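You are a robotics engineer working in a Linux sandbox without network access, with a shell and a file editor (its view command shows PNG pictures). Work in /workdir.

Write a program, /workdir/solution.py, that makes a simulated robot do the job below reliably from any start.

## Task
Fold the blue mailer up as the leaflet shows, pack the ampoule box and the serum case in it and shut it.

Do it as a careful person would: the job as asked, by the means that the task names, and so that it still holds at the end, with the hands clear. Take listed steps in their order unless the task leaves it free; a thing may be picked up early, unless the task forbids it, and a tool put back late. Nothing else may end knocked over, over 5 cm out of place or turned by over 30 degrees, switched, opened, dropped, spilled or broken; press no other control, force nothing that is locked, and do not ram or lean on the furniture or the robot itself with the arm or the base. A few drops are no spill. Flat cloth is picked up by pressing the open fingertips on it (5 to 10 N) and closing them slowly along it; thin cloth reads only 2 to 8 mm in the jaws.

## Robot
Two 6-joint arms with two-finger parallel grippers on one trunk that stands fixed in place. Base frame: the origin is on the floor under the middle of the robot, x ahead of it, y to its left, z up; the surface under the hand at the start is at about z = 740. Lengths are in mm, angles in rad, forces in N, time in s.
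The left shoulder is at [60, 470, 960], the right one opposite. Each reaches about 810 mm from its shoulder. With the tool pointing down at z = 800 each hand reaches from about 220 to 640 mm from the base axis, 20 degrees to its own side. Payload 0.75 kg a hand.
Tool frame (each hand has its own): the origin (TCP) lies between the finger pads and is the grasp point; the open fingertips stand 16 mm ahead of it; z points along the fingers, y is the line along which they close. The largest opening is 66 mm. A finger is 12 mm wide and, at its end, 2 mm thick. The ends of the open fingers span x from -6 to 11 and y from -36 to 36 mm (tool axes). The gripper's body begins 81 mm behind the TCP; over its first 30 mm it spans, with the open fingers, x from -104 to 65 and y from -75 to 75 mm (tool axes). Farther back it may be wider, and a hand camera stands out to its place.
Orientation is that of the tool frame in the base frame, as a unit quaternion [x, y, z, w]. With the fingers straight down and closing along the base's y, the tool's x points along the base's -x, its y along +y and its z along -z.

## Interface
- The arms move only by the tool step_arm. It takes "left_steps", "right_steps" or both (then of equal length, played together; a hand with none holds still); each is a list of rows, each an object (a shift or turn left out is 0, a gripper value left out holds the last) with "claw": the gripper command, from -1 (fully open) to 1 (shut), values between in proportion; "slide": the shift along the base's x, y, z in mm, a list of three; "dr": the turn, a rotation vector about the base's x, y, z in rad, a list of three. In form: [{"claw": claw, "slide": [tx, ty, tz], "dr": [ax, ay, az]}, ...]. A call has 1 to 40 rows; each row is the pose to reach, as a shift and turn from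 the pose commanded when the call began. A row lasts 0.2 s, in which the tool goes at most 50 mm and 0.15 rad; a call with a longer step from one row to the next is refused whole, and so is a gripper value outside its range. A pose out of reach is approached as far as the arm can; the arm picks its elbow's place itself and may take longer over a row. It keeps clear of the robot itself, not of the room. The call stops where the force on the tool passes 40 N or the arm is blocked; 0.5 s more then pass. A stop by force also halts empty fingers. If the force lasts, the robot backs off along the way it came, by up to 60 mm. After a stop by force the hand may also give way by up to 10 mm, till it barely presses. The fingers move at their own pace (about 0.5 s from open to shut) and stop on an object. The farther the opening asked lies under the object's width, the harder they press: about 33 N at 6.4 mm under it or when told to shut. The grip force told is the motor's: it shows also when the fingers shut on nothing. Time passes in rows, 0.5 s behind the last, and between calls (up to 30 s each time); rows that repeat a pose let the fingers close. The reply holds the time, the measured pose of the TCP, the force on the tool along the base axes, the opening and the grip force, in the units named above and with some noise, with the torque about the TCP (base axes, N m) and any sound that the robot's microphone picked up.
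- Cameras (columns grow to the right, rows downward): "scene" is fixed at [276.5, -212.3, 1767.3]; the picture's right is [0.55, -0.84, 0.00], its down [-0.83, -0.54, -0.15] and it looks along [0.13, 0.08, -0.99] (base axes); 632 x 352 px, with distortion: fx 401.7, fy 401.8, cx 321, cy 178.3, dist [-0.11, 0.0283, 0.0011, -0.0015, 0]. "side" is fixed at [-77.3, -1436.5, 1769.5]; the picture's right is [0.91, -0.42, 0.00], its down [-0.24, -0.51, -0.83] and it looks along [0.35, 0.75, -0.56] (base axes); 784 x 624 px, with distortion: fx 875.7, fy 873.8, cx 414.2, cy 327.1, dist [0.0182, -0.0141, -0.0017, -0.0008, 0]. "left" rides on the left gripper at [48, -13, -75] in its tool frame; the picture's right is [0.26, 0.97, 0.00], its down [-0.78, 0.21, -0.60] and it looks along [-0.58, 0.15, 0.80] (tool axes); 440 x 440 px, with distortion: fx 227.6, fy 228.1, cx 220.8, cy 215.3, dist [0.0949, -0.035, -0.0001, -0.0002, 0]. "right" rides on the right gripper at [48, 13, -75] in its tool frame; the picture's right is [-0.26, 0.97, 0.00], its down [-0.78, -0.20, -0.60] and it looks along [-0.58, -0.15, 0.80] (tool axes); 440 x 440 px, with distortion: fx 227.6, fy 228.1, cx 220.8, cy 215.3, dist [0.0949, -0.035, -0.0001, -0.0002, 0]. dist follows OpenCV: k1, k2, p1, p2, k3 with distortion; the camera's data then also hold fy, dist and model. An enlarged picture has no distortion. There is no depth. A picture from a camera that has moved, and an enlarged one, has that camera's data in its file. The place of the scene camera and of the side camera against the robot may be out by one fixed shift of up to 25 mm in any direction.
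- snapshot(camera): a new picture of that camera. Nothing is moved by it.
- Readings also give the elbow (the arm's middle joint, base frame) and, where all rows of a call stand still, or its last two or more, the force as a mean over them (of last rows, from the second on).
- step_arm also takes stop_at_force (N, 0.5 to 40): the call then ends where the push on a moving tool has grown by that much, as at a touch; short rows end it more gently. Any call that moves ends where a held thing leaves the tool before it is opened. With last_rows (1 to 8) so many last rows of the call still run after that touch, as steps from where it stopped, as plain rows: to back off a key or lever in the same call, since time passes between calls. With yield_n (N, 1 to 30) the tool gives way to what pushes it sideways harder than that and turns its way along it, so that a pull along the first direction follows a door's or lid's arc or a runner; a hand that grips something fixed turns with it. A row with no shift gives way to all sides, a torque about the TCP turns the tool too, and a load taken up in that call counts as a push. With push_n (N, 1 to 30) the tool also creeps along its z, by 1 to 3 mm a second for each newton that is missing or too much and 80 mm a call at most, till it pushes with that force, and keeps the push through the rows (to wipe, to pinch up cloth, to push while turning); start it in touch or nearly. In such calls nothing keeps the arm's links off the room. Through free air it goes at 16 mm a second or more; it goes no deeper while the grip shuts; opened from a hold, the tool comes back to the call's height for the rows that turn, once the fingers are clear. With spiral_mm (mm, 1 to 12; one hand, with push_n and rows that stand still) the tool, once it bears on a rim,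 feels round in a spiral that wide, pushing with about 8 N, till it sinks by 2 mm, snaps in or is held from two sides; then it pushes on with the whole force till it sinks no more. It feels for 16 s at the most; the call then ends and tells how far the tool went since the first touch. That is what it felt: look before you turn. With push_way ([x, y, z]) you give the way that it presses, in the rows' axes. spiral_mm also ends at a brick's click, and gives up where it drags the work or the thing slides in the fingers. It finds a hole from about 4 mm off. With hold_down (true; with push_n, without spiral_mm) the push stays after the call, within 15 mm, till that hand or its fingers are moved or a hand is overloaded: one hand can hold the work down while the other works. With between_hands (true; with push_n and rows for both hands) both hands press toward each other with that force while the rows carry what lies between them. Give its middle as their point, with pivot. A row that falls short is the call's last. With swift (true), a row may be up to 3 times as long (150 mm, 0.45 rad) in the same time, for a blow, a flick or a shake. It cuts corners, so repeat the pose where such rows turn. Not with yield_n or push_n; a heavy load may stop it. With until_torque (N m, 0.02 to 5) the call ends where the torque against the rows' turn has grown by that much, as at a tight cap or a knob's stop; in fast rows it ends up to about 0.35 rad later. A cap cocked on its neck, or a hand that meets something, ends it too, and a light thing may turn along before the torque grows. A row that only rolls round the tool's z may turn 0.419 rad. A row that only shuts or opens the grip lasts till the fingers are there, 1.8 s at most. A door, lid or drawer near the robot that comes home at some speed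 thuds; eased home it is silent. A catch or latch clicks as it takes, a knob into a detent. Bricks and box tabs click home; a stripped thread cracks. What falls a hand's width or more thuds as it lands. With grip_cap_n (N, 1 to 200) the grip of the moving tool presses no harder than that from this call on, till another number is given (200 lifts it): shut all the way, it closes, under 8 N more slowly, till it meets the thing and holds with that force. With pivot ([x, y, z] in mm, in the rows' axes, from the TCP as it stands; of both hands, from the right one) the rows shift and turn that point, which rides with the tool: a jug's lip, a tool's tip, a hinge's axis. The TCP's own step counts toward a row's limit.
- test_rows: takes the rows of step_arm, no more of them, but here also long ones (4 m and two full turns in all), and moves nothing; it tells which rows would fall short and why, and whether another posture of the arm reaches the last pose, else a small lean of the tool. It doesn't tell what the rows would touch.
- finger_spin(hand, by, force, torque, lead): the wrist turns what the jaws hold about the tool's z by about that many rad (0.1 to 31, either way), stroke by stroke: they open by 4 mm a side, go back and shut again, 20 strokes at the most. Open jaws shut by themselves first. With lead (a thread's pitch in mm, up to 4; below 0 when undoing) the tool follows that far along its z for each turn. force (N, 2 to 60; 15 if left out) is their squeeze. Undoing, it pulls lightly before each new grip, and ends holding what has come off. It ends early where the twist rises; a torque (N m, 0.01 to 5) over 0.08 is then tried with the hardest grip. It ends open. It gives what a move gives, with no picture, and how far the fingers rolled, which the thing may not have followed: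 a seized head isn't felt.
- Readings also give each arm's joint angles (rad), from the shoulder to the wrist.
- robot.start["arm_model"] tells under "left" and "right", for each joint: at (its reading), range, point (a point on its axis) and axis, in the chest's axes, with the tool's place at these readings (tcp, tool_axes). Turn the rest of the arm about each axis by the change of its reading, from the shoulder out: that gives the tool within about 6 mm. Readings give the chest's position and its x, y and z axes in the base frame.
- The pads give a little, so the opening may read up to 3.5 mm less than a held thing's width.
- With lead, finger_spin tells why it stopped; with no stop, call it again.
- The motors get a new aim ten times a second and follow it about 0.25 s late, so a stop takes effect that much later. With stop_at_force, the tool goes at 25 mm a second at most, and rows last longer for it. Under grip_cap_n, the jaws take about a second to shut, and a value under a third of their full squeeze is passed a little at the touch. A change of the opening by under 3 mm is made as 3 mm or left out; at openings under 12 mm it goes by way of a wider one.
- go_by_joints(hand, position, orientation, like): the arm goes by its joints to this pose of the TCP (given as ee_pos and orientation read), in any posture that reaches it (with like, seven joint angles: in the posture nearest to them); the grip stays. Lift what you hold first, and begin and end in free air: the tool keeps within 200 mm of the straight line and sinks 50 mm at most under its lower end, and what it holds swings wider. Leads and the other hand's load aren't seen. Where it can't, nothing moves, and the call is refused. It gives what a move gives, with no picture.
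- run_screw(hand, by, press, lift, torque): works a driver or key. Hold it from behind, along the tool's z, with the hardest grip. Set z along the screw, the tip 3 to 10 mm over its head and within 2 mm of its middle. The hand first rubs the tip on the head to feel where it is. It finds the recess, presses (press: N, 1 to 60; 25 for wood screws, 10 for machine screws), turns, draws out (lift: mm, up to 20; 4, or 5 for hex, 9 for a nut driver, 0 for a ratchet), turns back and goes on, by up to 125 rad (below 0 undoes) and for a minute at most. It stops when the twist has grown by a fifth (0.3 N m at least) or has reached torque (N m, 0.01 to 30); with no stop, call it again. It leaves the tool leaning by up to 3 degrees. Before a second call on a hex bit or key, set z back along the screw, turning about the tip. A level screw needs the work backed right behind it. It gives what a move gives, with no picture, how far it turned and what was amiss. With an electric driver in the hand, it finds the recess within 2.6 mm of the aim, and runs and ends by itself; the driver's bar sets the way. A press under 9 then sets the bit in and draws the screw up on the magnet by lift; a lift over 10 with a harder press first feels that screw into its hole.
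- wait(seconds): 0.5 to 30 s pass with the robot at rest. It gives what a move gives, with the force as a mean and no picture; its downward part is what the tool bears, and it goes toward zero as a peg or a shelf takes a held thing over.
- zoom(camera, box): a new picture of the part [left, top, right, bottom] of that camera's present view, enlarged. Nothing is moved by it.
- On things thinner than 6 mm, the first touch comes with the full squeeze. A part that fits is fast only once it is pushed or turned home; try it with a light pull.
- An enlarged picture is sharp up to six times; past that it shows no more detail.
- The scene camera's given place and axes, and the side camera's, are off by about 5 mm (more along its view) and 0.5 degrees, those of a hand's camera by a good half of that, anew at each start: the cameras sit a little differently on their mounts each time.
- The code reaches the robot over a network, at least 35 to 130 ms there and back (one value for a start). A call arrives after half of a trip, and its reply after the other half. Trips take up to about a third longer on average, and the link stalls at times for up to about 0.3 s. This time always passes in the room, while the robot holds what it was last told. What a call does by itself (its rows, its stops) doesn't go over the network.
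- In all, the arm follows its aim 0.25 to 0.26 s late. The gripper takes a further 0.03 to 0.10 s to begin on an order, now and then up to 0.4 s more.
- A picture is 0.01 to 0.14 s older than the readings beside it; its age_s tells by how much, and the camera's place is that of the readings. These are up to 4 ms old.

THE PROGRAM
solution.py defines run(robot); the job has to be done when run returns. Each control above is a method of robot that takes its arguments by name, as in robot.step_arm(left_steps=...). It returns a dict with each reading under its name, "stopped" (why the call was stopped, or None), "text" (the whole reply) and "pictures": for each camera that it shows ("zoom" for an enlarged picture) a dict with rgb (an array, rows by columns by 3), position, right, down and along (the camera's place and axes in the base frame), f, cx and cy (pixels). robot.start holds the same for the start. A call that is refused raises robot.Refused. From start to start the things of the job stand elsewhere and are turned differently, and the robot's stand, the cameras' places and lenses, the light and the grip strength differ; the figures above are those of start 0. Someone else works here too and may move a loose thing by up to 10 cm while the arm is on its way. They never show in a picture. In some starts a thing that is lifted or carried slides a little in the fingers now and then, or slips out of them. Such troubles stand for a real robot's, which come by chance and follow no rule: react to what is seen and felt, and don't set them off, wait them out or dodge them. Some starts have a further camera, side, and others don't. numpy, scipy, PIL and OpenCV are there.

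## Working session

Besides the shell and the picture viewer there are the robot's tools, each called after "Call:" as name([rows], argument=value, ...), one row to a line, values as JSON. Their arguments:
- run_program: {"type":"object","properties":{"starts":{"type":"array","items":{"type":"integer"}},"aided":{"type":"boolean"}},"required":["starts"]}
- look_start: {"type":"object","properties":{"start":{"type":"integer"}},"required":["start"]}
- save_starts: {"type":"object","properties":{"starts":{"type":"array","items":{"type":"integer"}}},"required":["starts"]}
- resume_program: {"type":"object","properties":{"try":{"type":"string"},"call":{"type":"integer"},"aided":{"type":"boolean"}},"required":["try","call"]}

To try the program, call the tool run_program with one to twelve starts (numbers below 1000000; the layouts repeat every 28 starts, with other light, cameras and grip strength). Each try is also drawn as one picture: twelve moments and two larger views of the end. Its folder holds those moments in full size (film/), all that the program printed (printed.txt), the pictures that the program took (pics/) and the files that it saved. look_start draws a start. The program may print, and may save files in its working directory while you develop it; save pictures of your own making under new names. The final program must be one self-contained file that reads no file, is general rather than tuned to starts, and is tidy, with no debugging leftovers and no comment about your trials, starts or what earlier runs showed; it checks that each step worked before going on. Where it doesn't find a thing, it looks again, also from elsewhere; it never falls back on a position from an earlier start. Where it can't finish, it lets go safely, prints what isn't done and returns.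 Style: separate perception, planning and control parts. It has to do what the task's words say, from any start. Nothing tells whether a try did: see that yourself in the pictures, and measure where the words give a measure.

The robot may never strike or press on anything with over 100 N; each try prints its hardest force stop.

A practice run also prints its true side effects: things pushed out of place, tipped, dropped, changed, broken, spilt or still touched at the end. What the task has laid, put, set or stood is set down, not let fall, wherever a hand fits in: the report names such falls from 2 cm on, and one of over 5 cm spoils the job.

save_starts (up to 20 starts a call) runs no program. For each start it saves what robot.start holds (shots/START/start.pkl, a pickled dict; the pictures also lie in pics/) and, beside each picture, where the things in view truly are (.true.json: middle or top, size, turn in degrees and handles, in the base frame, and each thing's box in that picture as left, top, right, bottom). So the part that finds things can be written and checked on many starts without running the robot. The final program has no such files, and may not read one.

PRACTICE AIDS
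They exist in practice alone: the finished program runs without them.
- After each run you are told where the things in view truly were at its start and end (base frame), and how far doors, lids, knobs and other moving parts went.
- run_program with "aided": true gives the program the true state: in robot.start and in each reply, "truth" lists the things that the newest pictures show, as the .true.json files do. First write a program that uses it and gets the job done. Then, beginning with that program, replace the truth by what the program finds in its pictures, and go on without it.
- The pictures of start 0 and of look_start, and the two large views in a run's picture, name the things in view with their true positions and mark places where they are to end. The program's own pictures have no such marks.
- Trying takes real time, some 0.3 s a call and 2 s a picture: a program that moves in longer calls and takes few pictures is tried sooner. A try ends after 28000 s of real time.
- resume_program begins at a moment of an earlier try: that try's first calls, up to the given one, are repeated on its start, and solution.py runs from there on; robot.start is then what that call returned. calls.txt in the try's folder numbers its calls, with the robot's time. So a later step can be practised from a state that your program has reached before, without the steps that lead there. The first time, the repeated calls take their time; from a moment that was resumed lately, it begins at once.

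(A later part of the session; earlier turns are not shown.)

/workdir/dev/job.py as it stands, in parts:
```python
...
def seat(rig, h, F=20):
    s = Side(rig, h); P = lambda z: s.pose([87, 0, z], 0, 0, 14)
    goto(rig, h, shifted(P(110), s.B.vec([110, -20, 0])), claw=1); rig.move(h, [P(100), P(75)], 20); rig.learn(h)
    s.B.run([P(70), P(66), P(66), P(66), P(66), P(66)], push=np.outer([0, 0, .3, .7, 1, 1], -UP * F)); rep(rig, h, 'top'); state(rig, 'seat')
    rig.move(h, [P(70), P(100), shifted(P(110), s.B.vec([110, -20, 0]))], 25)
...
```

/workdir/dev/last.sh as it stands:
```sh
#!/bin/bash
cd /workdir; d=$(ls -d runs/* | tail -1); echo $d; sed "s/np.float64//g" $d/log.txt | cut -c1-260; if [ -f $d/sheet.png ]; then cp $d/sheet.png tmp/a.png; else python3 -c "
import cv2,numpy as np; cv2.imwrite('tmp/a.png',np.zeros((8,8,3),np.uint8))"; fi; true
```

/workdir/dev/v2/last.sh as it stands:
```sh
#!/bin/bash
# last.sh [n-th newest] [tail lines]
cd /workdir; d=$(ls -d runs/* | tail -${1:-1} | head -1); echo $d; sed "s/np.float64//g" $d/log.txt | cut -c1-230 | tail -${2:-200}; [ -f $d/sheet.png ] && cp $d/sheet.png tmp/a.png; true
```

Call:
resume_program(try="057_start1", call=331, aided=true)

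```text
start 1: the program ran to its end; ended at 1509 s after 308 calls; force stops 0; side effects: none; picture: runs/064_start1/film.png
truly, at the start (base frame, mm): blue mailer middle [380.0, -159.0, 741.0], turned -94.0 degrees; ampoule box middle [359.0, 198.0, 749.0], turned 43.0 degrees; blue mailer inside top [384.0, -160.0, 743.0], turned -94.0 degrees; serum case middle [412.0, -496.0, 749.0], turned 93.0 degrees; blue mailer left inner wall middle [392.0, 31.0, 741.0], turned to 0.0 degrees (shut 90.0, open 0.0); blue mailer left wall top middle [390.0, -2.0, 741.0], turned to 0.0 degrees (shut 90.0, open 0.0); blue mailer left outer wall middle [388.0, -36.0, 741.0], turned to -0.0 degrees (shut 90.0, open 0.0); blue mailer left front ear middle [299.0, -38.0, 741.0], turned to -0.0 degrees (shut 90.0, open 0.0); blue mailer right inner wall middle [367.0, -350.0, 741.0], turned to 0.0 degrees (shut 90.0, open 0.0); blue mailer right wall top middle [369.0, -317.0, 741.0], turned to 0.0 degrees (shut 90.0, open 0.0); blue mailer left back ear middle [475.0, -49.0, 741.0], turned to 0.0 degrees (shut 90.0, open 0.0); blue mailer right outer wall middle [372.0, -283.0, 741.0], turned to -0.0 degrees (shut 90.0, open 0.0); blue mailer right back ear middle [460.0, -281.0, 741.0], turned to 0.0 degrees (shut 90.0, open 0.0); blue mailer right front ear middle [284.0, -269.0, 741.0], turned to -0.0 degrees (shut 90.0, open 0.0); blue mailer front wall middle [291.0, -154.0, 741.0], turned to 0.0 degrees (shut 90.0, open 0.0); blue mailer back wall middle [469.0, -165.0, 741.0], turned to -0.0 degrees (shut 90.0, open 0.0)
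truly, at the end (base frame, mm): blue mailer middle [359.0, -203.0, 741.0], turned -95.0 degrees; ampoule box middle [549.0, 247.0, 749.0], turned 45.0 degrees; blue mailer inside top [363.0, -203.0, 743.0], turned -95.0 degrees; serum case middle [412.0, -496.0, 749.0], turned 93.0 degrees; blue mailer right inner wall middle [346.0, -342.0, 791.0], turned to 63.3 degrees (shut 90.0, open 0.0); blue mailer right lid wing middle [485.0, -319.0, 833.0], turned to -3.0 degrees (shut 90.0, open 0.0); blue mailer right wall top middle [345.0, -356.0, 762.0], turned to 40.7 degrees (shut 90.0, open 0.0); scrap tray middle [360.0, 410.0, 755.0], turned -90.0 degrees; blue mailer right front ear middle [296.0, -302.0, 778.0], turned to 57.7 degrees (shut 90.0, open 0.0); blue mailer right back ear middle [408.0, -306.0, 780.0], turned to 71.5 degrees (shut 90.0, open 0.0); element middle [310.0, 555.0, 762.0], turned -90.0 degrees; blue mailer right outer wall middle [348.0, -325.0, 750.0], turned to 16.9 degrees (shut 90.0, open 0.0); clogged element middle [460.0, 560.0, 762.0], turned -90.0 degrees; blue mailer tuck flap middle [547.0, -220.0, 897.0], turned to 0.1 degrees (shut 90.0, open 0.0); blue mailer lid middle [493.0, -215.0, 833.0], turned to -0.7 degrees (shut 90.0, open 0.0); blue mailer front wall middle [286.0, -197.0, 768.0], turned to 61.1 degrees (shut 90.0, open 0.0)
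truly, parts that move: blue mailer left inner wall turns from 90 (shut) to 0 (open) degrees: 0 at the start, 0 to 5.1 on the way, 4.8 at the end; blue mailer left wall top turns from 90 (shut) to 0 (open) degrees: 0 at the start, 0 to 8.2 on the way, 7.4 at the end; blue mailer left outer wall turns from 90 (shut) to 0 (open) degrees: -0 at the start, -0.1 to 2.2 on the way, 0.1 at the end; blue mailer left front ear turns from 90 (shut) to 0 (open) degrees: -0 at the start, -0 to 142.2 on the way, 76.3 at the end; blue mailer right inner wall turns from 90 (shut) to 0 (open) degrees: 0 at the start, 0 to 111.2 on the way, 63.3 at the end; blue mailer right wall top turns from 90 (shut) to 0 (open) degrees: 0 at the start, 0 to 69.5 on the way, 40.7 at the end; blue mailer left back ear turns from 90 (shut) to 0 (open) degrees: 0 at the start, 0 to 125.7 on the way, 75.6 at the end; blue mailer right outer wall turns from 90 (shut) to 0 (open) degrees: -0 at the start, -0 to 103.5 on the way, 16.9 at the end
Stopped while folding the left wall: it did not come out right.
Not done: folding the left wall; packing the ampoule box; packing the serum case; folding the lid's flaps; shutting the lid.
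 635 WITHDRAW it did not come out right
end call 639 t 1509 cpu 155
```

```bash
cd /workdir/dev/v2; ./last.sh 1 120
```

```text
runs/064_start1
== 7 folding the right wall (call 332, t 0)
 335 > left holds floor end
 342 look r v2 sh 0.92 0.82~0.7 at 369 -52 -89 err 1.3 1.7 0.3 RO=-1/? RI=14/13
 342 > right raise_side 
 352 look r v2 sh 0.90 0.71~0.7 at 369 -52 -89 err 1.5 2.0 0.3 RO=51/50 RI=13/16
 355 > right holds floor middle
 362 look l v2 sh 0.89 0.90~0.5 0.90~0.4 at 368 -49 -89 err 1.4 4.1 0.4 front=55/55 back=49/48
 362 > left cinch 
 374 look r v2 sh 0.93 0.93~0.6 0.90~0.2 at 371 -50 -89 err 3.4 1.8 0.2 front=91/92 back=86/86 *LFE=101/108
 377 look r v2 sh 0.86 0.71~0.9 0.61~0.8 at 370 -50 -89 err 2.2 1.6 0.3 RW=18/16 RO=37/? RI=23/16
 377 > right bend_wing ((-28.245312042868097),)
 387 look r v2 sh 0.89 0.75~0.9 0.79~0.9 at 371 -50 -88 err 2.1 2.5 -0.5 RW=-0/-3 RO=38/? RI=22/16
 387 > right rolls
 396 > right seat 
 403 look r v2 sh 0.91 0.77~0.9 0.67~0.9 at 372 -50 -89 err 2.7 2.3 0.3 RW=-0/-3 RO=49/? RI=97/103
 403 > right rolls
 412 > right seat 
 423 look r v4 sh 0.76 0.35~1.1 0.83~0.5 at 372 -35 -89 err 3.3 3.0 0.2 RW=-2/-3 RO=17/? RI=37/?
 427 > left holds outer wall
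 429 WITHDRAW the mailer has moved
 435 look r v2 sh 0.89 at 376 -31 -94 err 1.8 2.4 0.0 *RO=22/14 *RI=49/106
 436 > left holds outer wall
 446 look r v2 sh 0.86 at 380 -40 -94 err 1.2 1.2 0.2 *RO=23/15 *RI=51/106
 447 > left holds outer wall
 457 look r v2 sh 0.85 at 382 -44 -93 err 1.1 0.6 -0.4 *RO=22/15 *RI=51/106
 458 > right holds floor middle
 465 look l v2 sh 0.84 0.90~0.8 0.93~0.4 at 382 -41 -93 err 1.4 4.1 -0.5 front=69/68 back=59/59 *RO=22/15 *RI=51/106
 465 > left cinch 
 477 look r v2 sh 0.86 0.95~0.6 0.83~0.3 at 384 -43 -94 err 2.2 3.1 0.0 front=85/84 back=92/92 *RI=52/106
 484 look r v4 sh 0.74 0.11~2.9 0.82~0.6 at 384 -43 -94 err 2.5 3.1 0.4 RW=-2/-3 RO=90/? RI=180/106
== 8 folding the left wall (call 485, t 1096)
 489 > right holds wall top
 498 look l v2 sh 0.87 0.87~0.4 at 386 -41 -95 err 0.4 2.8 0.2 LO=-1/0 LI=10/9 *RFE=70/44 *RO=90/12 *RI=180/105
 498 > left raise_side 
 512 look l v2 sh 0.88 0.93~0.7 at 386 -161 -94 err 1.6 3.2 0.3 LO=-1/0 LI=14/12 *RFE=70/58 *RBE=60/72 *RO=34/17 *RI=72/105
 515 > left holds outer wall
 525 look r v2 sh 0.86 at 377 -114 -95 err 1.4 1.5 -0.5 *RO=68/17 *RI=25/105
 526 > left holds outer wall
 536 look r v2 sh 0.84 at 375 -88 -95 err 2.0 1.6 0.0 *RO=33/17 *RI=36/105
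 537 > left holds outer wall
 547 look r v2 sh 0.84 at 372 -75 -95 err 1.2 2.1 0.2 *RO=34/17 *RI=37/105
 547 > right holds wall top
 554 look l v2 sh 0.92 0.90~0.5 at 371 -74 -95 err 0.3 3.0 0.3 LO=-0/-0 LI=13/12 *RO=53/17 *RI=97/105
 554 > left raise_side 
 568 look l v2 sh 0.90 0.92~0.7 at 371 -196 -92 err 1.8 2.4 -0.0 LO=-1/-0 LI=13/12 *RO=66/17
 571 > left holds outer wall
 581 look r v2 sh 0.88 at 365 -135 -94 err 1.0 0.2 -0.2 *RO=68/17
 582 > left holds outer wall
 592 look r v2 sh 0.86 at 366 -104 -96 err 2.1 1.0 -0.1 *RO=28/17 *RI=48/104
 593 > left holds outer wall
 603 look r v2 sh 0.85 at 367 -84 -97 err 1.8 1.8 0.2 *RO=34/17 *RI=36/104
 604 > left holds outer wall
 614 look r v2 sh 0.86 at 369 -79 -97 err 1.8 3.2 -0.2 *RO=32/17 *RI=36/104
 614 > right holds wall top
 621 look l v2 sh 0.91 0.91~0.5 at 367 -79 -97 err 0.4 3.1 -0.1 LO=-0/-0 LI=13/12 *RO=52/17 *RI=96/104
 621 > left raise_side 
 635 look l v2 sh 0.89 0.92~0.5 at 360 -200 -95 err 0.6 2.6 -0.0 LO=-1/0 LI=13/12 *RO=65/17 *RI=96/104
Stopped while folding the left wall: it did not come out right.
Not done: folding the left wall; packing the ampoule box; packing the serum case; folding the lid's flaps; shutting the lid.
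 635 WITHDRAW it did not come out right
end call 639 t 1509 cpu 155
```

```bash
cd /workdir
for d in runs/01[4-7]_* runs/05[5-9]* runs/06*; do echo $d $(stat -c %y $d/calls.txt | cut -c12-19) $(ls -tr $d/pics 2>/dev/null | head -1 | xargs -I{} stat -c %y $d/pics/{} | cut -c12-19) $(ls $d/pics | grep -c png) $(wc -l < $d/calls.txt) $(tail -1 $d/calls.txt | cut -c1-60); done; ps aux --sort=-%cpu | head -5 | cut -c1-150; free -g | head -2
```

```text
runs/014_start9 00:00:00 0 152 152 148.9 s wait
runs/015_start0 00:00:00 0 113 113 89.1 s snapshot
runs/015_start3 00:00:00 0 115 115 89.0 s snapshot
runs/015_start9 00:00:00 0 115 115 90.4 s snapshot
runs/016_start1 00:00:00 0 48 48 100.2 s zoom
runs/017_start1 00:00:00 0 42 42 91.9 s step_arm
runs/055_start1 00:00:00 00:00:00 93 882 882 1019.7 s snapshot
runs/056_start1 00:00:00 00:00:00 93 882 882 1020.0 s snapshot
runs/057_start1 00:00:00 00:00:00 156 570 570 1321.9 s go_by_joints
runs/058_start1 00:00:00 00:00:00 90 475 475 870.7 s go_by_joints
runs/059_start1 00:00:00 00:00:00 57 502 502 1114.8 s go_by_joints
runs/060_start1 00:00:00 00:00:00 93 520 520 1006.6 s go_by_joints
runs/061_start1 00:00:00 00:00:00 111 597 597 1328.8 s go_by_joints
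runs/062_start1 00:00:00 00:00:00 4 342 342 727.2 s snapshot
runs/063_start1 00:00:00 00:00:00 120 571 571 1055.4 s go_by_joints
runs/064_start1 00:00:00 00:00:00 86 639 639 1508.8 s go_by_joints
USER       PID %CPU %MEM    VSZ   RSS TTY      STAT START   TIME COMMAND
agent     9500  3.7  0.0   5812  3128 ?        S    18:43   0:00 bash /dev/fd/3
root         1  0.2  0.3  65896 13728 ?        S<Ll 07:04   1:29 /process_api --firecracker-init --addr 0.0.0.0:2024 --max-ws-buffer-size 32768 --bloc
root      8740  0.0  0.0      0     0 ?        I    16:28   0:00 [kworker/1:0-events]
               total        used        free      shared  buff/cache   available
Mem:               3           0           3           0           0           3ls: cannot access 'runs/014_start9/pics': No such file or directory
ls: cannot access 'runs/015_start0/pics': No such file or directory
ls: cannot access 'runs/015_start3/pics': No such file or directory
ls: cannot access 'runs/015_start9/pics': No such file or directory
ls: cannot access 'runs/016_start1/pics': No such file or directory
ls: cannot access 'runs/017_start1/pics': No such file or directory
```

```bash
cd /workdir/dev/v2; wc -l *.py; cat f_job.py
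```

```text
   183 a_math.py
   172 b_model.py
   406 c_see.py
   524 d_plan.py
    74 dry.py
   146 e_control.py
   459 f_job.py
    12 mk.py
    20 show.py
     4 sub.py
    19 t_follow.py
    17 t_see.py
   129 z_dev.py
  2165 total


# ====================================================================== the job

NEAR_PLACE, FAR_PLACE = lying(322, -70, TABLE_Z, -90), lying(380, -60, TABLE_Z, -90)
SPARE_PLACES = {'left': lying(555, 245, TABLE_Z, 45), 'right': lying(400, -470, TABLE_Z, 0)}
WALLS = ('back', 'front')


class Failed(Exception):
    pass


def within(A, B, distance, angle):
    apart = gap(A, B)
    return apart[0] < distance and apart[1] < rad(angle)


class Job:
    """The steps of the job. Each is looked at when it is done, and done again where it has not worked."""

    def __init__(self, robot):
        self.sight = Sight()
        self.rig = Rig(robot, self.sight)
        self.place = NEAR_PLACE
        self.holds = {}
        self.held_at = None
        self.shaken = False

    def stages(self):
        return [('finding the mailer', self.survey), ('making room', self.make_room), ('easing the side flaps', self.ease_flaps),
                ('raising the back wall', self.raise_back), ('folding the front wall', self.fold_front), ('folding the back wall', self.fold_back),
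                ('folding the ears in', self.fold_ears), ('folding the right wall', lambda: self.fold_side('right', 'floor end', 'ears')),
                ('folding the left wall', lambda: self.fold_side('left', 'wall top', 'wall top')),
                ('packing the ampoule box', self.pack_ampoules), ('packing the serum case', self.pack_serum),
                ("folding the lid's flaps", self.fold_lid_flaps), ('shutting the lid', self.shut)]

    def bench(self, hand):
        return Bench(hand, self.sight.mailer)

    # ------------------------------------------------------------------ looking

    def overview(self):
        return self.rig.overview(np.vstack(self.sight.mailer.outlines()))

    def whole_table(self):
        return self.rig.view('scene')

    def find_blank(self):
        view = self.whole_table()
        mailer, share = self.sight.search(view, Mailer(FAR_PLACE))
        if share < 0.4:
            raise Setback('the flat mailer is not in sight')
        self.sight.mailer = self.sight.refine([view], mailer, 10, {}, [6, 4, 3]).mailer

    def survey(self):
        """Finds the flat blank, and measures the errors of the arms and cameras by looking at it from many sides."""
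        rig, sight = self.rig, self.sight
        for hand in HANDS:
            rig.anchor(hand)
        sight.grey['scene'] = table_colour([rig.snapshot('scene')])
        for _ in self.attempts(4):
            with self.guarded():
                self.find_blank()
                views = [self.overview()]
                for hand in HANDS:
                    shots = []
                    for q in survey_postures(hand, sight.mailer):
                        rig.swing(hand, joint_line(rig.joints(hand), q), OPEN)
                        shots.append((rig.snapshot(hand), rig.read_joints(hand)))
                    rig.swing(hand, joint_line(rig.joints(hand), posture(hand, rest_pose(hand))))
                    sight.grey[hand] = table_colour([cam for cam, _ in shots])
                    views += [View(hand, cam, sight.grey[hand], joints) for cam, joints in shots]
                if sight.calibrate(views + [self.overview()]):
                    return

    def look(self, hand, parts=()):
        """Measures the mailer with the scene camera and a free hand's; the named creases may stand anywhere."""
        names = [self.bench(hand).name(part) for part in parts]
        for _ in range(3):
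            guess, views, found = self.sight.mailer, [], False
            for T in self.rig.room(hand).vantages(guess.middle(names or ['base'])):
                self.rig.travel(hand, T, OPEN)
                views = (views or [self.overview()]) + [self.rig.view(hand)]
                fit = self.sight.follow(views, self.sight.mailer, [crease_ways(name) for name in names], self.whole_table)
                if fit.share() > 0.55:
                    self.sight.mailer, found = fit.mailer, True
                if fit.sure(names) or len(views) > 3 or not within(self.sight.mailer.T, guess.T, 30, 15):
                    break
            if not found:
                raise Setback('the mailer is not clearly seen')
            if within(self.sight.mailer.T, guess.T, 30, 15):
                return

    def glance(self):
        """Measures the mailer with the scene camera alone; tells whether it lies where it did."""
        mailer = self.sight.mailer
        fit = self.sight.follow([self.overview()], mailer, [], self.whole_table)
        if fit.share() < 0.55:
            raise Setback('the mailer is not clearly seen')
        unmoved = within(fit.mailer.T, mailer.T, 7, 3)
        self.sight.mailer = mailer if unmoved else fit.mailer
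        return unmoved

    def find(self, name):
        """Looks for a thing to pack from one place after another."""
        for hand, T in lookouts(HANDS if name == 'ampoule box' else HANDS[::-1]):
            self.rig.travel(hand, T, OPEN)
            views = [self.whole_table(), self.rig.view(hand)]
            near = self.sight.spot(views, name)
            block = None if near is None else self.sight.block(views, name, near)
            if block is not None:
                return block
            self.rig.travel(hand, rest_pose(hand))
        raise Setback('the %s is not in sight' % name)

    def inspect(self, hand, name, near):
        block = self.sight.block([self.rig.overview(near[None], 80), self.rig.view(hand)], name, near)
        if block is None:
            raise Setback('the %s is not where it was' % name)
        return block

    # ------------------------------------------------------------------ attempts

    def attempts(self, count):
        self.trouble = 'it did not come out right'
        yield from range(count)
        raise Failed(self.trouble)

    @contextlib.contextmanager
    def guarded(self):
        """After a setback, takes the hands away, so that the attempt can be made again."""
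        try:
            yield
        except (Setback, Unreachable) as trouble:
            self.trouble, self.shaken = str(trouble), True
            self.withdraw()

    def withdraw(self):
        """Lets go and takes both hands to their rest poses."""
        rig = self.rig
        for hand in sorted(HANDS, key=lambda hand: hand in self.holds):
            self.forget_hold(hand)
            rig.load[hand] = None
            for _ in range(3):
                with contextlib.suppress(Setback, Unreachable):
                    if rig.room(hand).clearance(rig.pose(hand), rig.opening(hand)) < 15:
                        rig.perform(hand, plan_release(rig.pose(hand), rig.opening(hand) + 12))
                    rig.travel(hand, rest_pose(hand), OPEN)
                    rig.anchor(hand)
                    break

    # ------------------------------------------------------------------ holding and moving the mailer

    def forget_hold(self, hand):
        """Ears that are let go spring back, and so do the walls, unless the other side is rolled."""
        if self.holds.pop(hand, None) == 'ears':
            self.expect(hand, {'back ear': 77, 'front ear': 75})
            if self.bench(OTHER[hand]).angle('outer') < 80:
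                self.expect(hand, {'back': 59, 'front': 60})

    def release(self, hand):
        if hand in self.holds:
            self.rig.perform(hand, plan_release(self.rig.pose(hand), 50 if self.holds[hand] == 'ears' else None))
            self.forget_hold(hand)
        self.rig.travel(hand, rest_pose(hand), OPEN)

    def release_both(self):
        for hand in sorted(HANDS, key=lambda hand: hand in self.holds):
            self.release(hand)

    def press(self, hand, hold, T):
        plan = plan_hold(T, hold)
        self.rig.approach(hand, plan)
        if not self.holds and not self.glance():
            raise Setback('the mailer has moved')
        self.rig.perform(hand, plan[1:])
        self.holds[hand], self.held_at = hold, self.sight.mailer.T

    def square(self, distance=18, angle=6):
        """Slides the mailer to its place under both hands, if it is farther from there than given."""
        if self.shaken:
            self.look('right')
            self.shaken = False
        for _ in range(4):
            if within(self.sight.mailer.T, self.place, distance, angle):
                return
            self.release_both()
            grips, moves = plan_slide(self.sight.mailer, self.place)
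            if not grips:
                return
            for hand, (hold, T) in grips.items():
                self.press(hand, hold, T)
            self.rig.play({hand: self.rig.stroke_rows(hand, Stroke([move @ T for move in moves], push=-UP * 12)) for hand, (_, T) in grips.items()})
            self.sight.mailer = self.sight.mailer.placed(moves[-1] @ self.sight.mailer.T)
            self.release_both()
            self.look('right')

    def move_to(self, place):
        self.place = place
        for _ in self.attempts(4):
            with self.guarded():
                self.look('right')
                return self.square(9, 3)

    def holding(self, hand, hold):
        slipped = hold == 'ears' and self.bench(hand).upright() < 83
        return self.holds == {hand: hold} and within(self.held_at, self.sight.mailer.T, 9, 4) and not slipped

    def hold(self, hand, hold):
        """Has one hand hold the mailer in the given way, unless it already does."""
        if not self.holding(hand, hold):
            self.release_both()
            self.square()
            if hold == 'ears':
                self.cinch(hand)
            else:
                self.press(hand, hold, hold_pose(self.bench(hand), hold)[0])

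    def cinch(self, hand):
        self.hold(OTHER[hand], 'floor middle')
        self.look(hand, WALLS)
        self.work(hand, plan_cinch, {'back': 86, 'front': 90, 'back ear': 100, 'front ear': 100})
        self.holds[hand] = 'ears'
        self.release(OTHER[hand])
        self.look(OTHER[hand], WALLS)

    # ------------------------------------------------------------------ folding

    def expect(self, hand, angles):
        bench = self.bench(hand)
        self.sight.mailer = bench.mailer.folded({bench.name(part): angle for part, angle in angles.items()})

    def work(self, hand, planner, outcome, *args):
        plan = planner(self.bench(hand), *args)
        self.rig.approach(hand, plan)
        self.rig.perform(hand, plan[1:])
        self.expect(hand, outcome)

    def fold(self, hand, hold, parts, done, act, count=5):
        """While the other hand holds the mailer, the hand acts on the named creases until a look shows that they are done."""
        for attempt in self.attempts(count + 1):
            with self.guarded():
                self.hold(OTHER[hand], hold)
                self.look(hand, parts)
                if done(self.bench(hand)):
                    return
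                if attempt < count and self.holding(OTHER[hand], hold):
                    act(self.bench(hand))

    def ease_flap(self, hand, hold):
        self.fold(hand, hold, ['outer'], lambda bench: bench.lift('inner', 221.6, 0) > 8,
                  lambda bench: self.work(hand, plan_pry, {'top': 8, 'inner': 4}, 'inner'))

    def ease_flaps(self):
        for hand in HANDS:
            self.ease_flap(hand, 'floor side')

    def raise_back(self):
        for _ in self.attempts(3):
            if self.bench('right').lift('wing', 134.8, 192) < 7:
                self.fold('right', 'lid', ['wing'], lambda bench: bench.lift('wing', 134.8, 192) > 7,
                          lambda bench: self.work('right', plan_pry, {'wing': 12}, 'wing'))
            self.fold('right', 'floor front', ['back', 'wing'], lambda bench: bench.angle('back') > 24 or bench.lift('wing', 134.8, 192) < 5,
                      lambda bench: self.work('right', plan_back, {'back': 35}, 96))
            if self.sight.mailer.angles['back'] > 24:
                return self.move_to(FAR_PLACE)

    def fold_front(self):
        def act(bench):
            if bench.angle('front') < 7:
                self.work('right', plan_pry, {'front': 14}, 'front')
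            else:
                self.work('right', plan_front, {'front': 69})

        self.fold('right', 'floor back', ['front'], lambda bench: bench.angle('front') > 58, act, 7)

    def fold_back(self):
        self.fold('right', 'inner wall', ['back', 'wing'], lambda bench: bench.angle('back') > 56,
                  lambda bench: self.work('right', plan_back, {'back': 65}, 142))

    def fold_ears(self):
        for hand, wall in itertools.product(HANDS[::-1], WALLS):
            self.fold(hand, 'floor middle', [wall, wall + ' ear'], lambda bench: bench.angle(wall + ' ear') > 64,
                      lambda bench: self.work(hand, plan_ear, {wall + ' ear': 75}, wall))

    def raise_side(self, hand, hold):
        def act(bench):
            if bench.lift('inner', 221.6, 0) < 5:
                self.work(hand, plan_pry, {'top': 8, 'inner': 4}, 'inner')
            else:
                self.work(hand, plan_raise_side, {'outer': 45, 'top': 25, 'inner': 9})

        self.fold(hand, hold, ['outer'], lambda bench: bench.angle('outer') > 30, act)

    def roll(self, hand):
        rolling, home, back_out = plan_roll_side(self.bench(hand))
        self.rig.approach(hand, rolling + home)
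        self.rig.perform(hand, rolling[1:])
        if self.rig.opening(hand) > 24:
            self.rig.perform(hand, back_out)
            self.expect(hand, {'outer': 45, 'top': 45, 'inner': 35})
        else:
            self.rig.perform(hand, home)
            self.work(hand, plan_seat, {'outer': 90, 'top': 86, 'inner': 94, 'back ear': 90, 'front ear': 90, 'back': 88, 'front': 89})

    def roll_side(self, hand, hold):
        def rolled(bench):
            return bench.angle('outer') > 84 and bench.angle('top') + bench.angle('inner') > 165

        def act(bench):
            if bench.angle('wing') > 4:
                self.work(hand, plan_bend_wing, {'wing': 0}, -10 - bench.angle('wing'))
            else:
                self.roll(hand)

        self.fold(hand, hold, ['outer', 'wing'], rolled, act, 7)

    def fold_side(self, hand, first_hold, second_hold):
        self.raise_side(hand, first_hold)
        self.roll_side(hand, second_hold)

    def fold_wing(self, hand):
        def act(bench):
            if hand == 'left' and bench.angle('wing') < 35:
                self.work(hand, plan_bend_wing, {'wing': 54}, 104)
            else:
                self.work(hand, plan_wing, {'wing': 95}, 2 if bench.angle('wing') < 70 else 25)

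        self.fold(hand, 'wall top, aslant', ['lid', 'wing'], lambda bench: bench.angle('wing') > 86, act, 6)

    def fold_lid_flaps(self):
        self.fold_wing('left')
        self.fold('right', 'wall top, aslant', ['lid', 'tuck'], lambda bench: bench.angle('tuck') > 45,
                  lambda bench: self.work('right', plan_tuck, {'tuck': 56}))
        self.fold_wing('right')

    def shut(self):
        for _ in self.attempts(4):
            with self.guarded():
                if self.sight.mailer.angles['lid'] > 72:
                    self.work('right', plan_press_lid, {'lid': 90})
                else:
                    self.close_lid()
                self.release_both()
                self.rig.wait(5)
                self.look('right', ['lid', 'tuck'])
                if self.sight.mailer.angles['lid'] > 86:
                    return

    def close_lid(self):
        self.hold('left', 'wall top, aslant')
        self.look('right', ['lid', 'tuck'])
        guide, home = plan_shut(self.bench('right'))
        self.rig.approach('right', guide + home)
        self.rig.perform('right', guide[1:])
        self.rig.perform('left', plan_release(self.rig.pose('left')))
        self.holds.clear()
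        self.rig.perform('right', home)
        self.sight.mailer = self.sight.mailer.folded({'lid': 90, 'tuck': 90, 'left wing': 90, 'right wing': 90})

    # ------------------------------------------------------------------ the things to pack

    def pick(self, name):
        """Grips a thing and lifts it a little; gives the hand that holds it."""
        rig, block = self.rig, self.find(name)
        hand = 'left' if block.T[1, 3] > self.sight.mailer.T[1, 3] else 'right'
        self.release(OTHER[hand])
        way = easiest_way(hand, block)
        opening = OPEN if self.sight.mailer.distance(block.T[None, :3, 3])[0] > 20 else block.size[1] + 8
        rig.travel(hand, shifted(grasp_pose(block, way), UP * 90), opening)
        for height in (30, 0):
            seen = self.inspect(hand, name, block.T[:3, 3]).facing(block)
            if not within(seen.T, block.T, 30, 25):
                raise Setback('the %s has moved' % name)
            block = seen
            rig.perform(hand, [Stroke(shifted(grasp_pose(block, way), UP * height), pace=10, settle=height > 0)])
        rig.perform(hand, [Stroke(grasp_pose(block, way), block.size[1] - 6, dwell=4)])
        rig.load[hand] = Block(inv(rig.pose(hand)) @ block.T, block.size)
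        self.check_grip(hand)
        return hand

    def check_grip(self, hand):
        if abs(self.rig.opening(hand) - self.rig.load[hand].size[1]) > 4.5:
            raise Setback('the %s hand holds nothing' % hand)

    def set_down(self, hand, place, height):
        """Carries the load at the given height over the table, and sets it down on a place."""
        rig, load = self.rig, self.rig.load[hand]
        goals = [shifted(place, UP * load.size[2] / 2) @ lying(0, 0, 0, turn) @ inv(load.T) for turn in (0, 180)]
        T = max(goals, key=lambda T: ease(hand, [T, shifted(T, UP * height)]) + 0.5 * T[0, 0])
        rig.perform(hand, [Stroke(shifted(rig.target(hand), UP * height), pace=15)])
        self.check_grip(hand)
        rig.travel(hand, shifted(T, UP * height))
        rig.perform(hand, [Stroke(shifted(T, UP * (height - 20)), pace=10, settle=True)])
        self.check_grip(hand)
        rig.perform(hand, [Stroke(shifted(T, UP * 8), pace=12), Stroke(T, pace=4)])
        rig.load[hand] = None
        rig.perform(hand, [Stroke(T, rig.opening(hand) + 7, dwell=3), Stroke(shifted(T, UP * 40), pace=10), Stroke(shifted(T, UP * 100), pace=25)])

    def make_room(self):
        """Sets aside what lies where the blank and the hands have to go, and slides the blank within reach of both hands."""
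        for name in GOODS:
            for _ in self.attempts(5):
                with self.guarded():
                    if not in_the_way(self.find(name)):
                        break
                    hand = self.pick(name)
                    self.set_down(hand, SPARE_PLACES[hand], 70)
                    self.release(hand)
        self.move_to(NEAR_PLACE)

    def packed(self, hand, name, X):
        """Where a thing lies in the box, in the mailer's frame."""
        block = self.inspect(hand, name, apply(self.sight.mailer.T, [X, 4, 12]))
        return Block(inv(self.sight.mailer.T) @ block.T, block.size)

    def pack(self, name, X):
        for _ in self.attempts(6):
            with self.guarded():
                self.release_both()
                self.square()
                self.look('left' if X < 0 else 'right')
                hand = self.pick(name)
                self.set_down(hand, self.sight.mailer.T @ lying(X, 4, BOARD, 90), 100)
                block = self.packed(hand, name, X)
                if leaves_room(block):
                    return block

    def pack_ampoules(self):
        block = self.pack('ampoule box', -27)
        for _ in self.attempts(4):
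            with self.guarded():
                self.release('left')
                self.look('right')
                self.work('right', plan_shove, {}, block.corners()[:, 0].max(), -18)
                self.look('right')
                block = self.packed('right', 'ampoule box', -44)
                if block.corners()[:, 0].max() < -11:
                    return

    def pack_serum(self):
        self.pack('serum case', 24)


def run(robot):
    job = Job(robot)
    stages = job.stages()
    for number, (name, stage) in enumerate(stages):
        try:
            stage()
        except Exception as trouble:
            print('Stopped while %s: %s.' % (name, trouble))
            print('Not done: %s.' % '; '.join(name for name, _ in stages[number:]))
            break
    else:
        print('The mailer is folded, packed and shut.')
    with contextlib.suppress(robot.Refused):
        job.withdraw()
```

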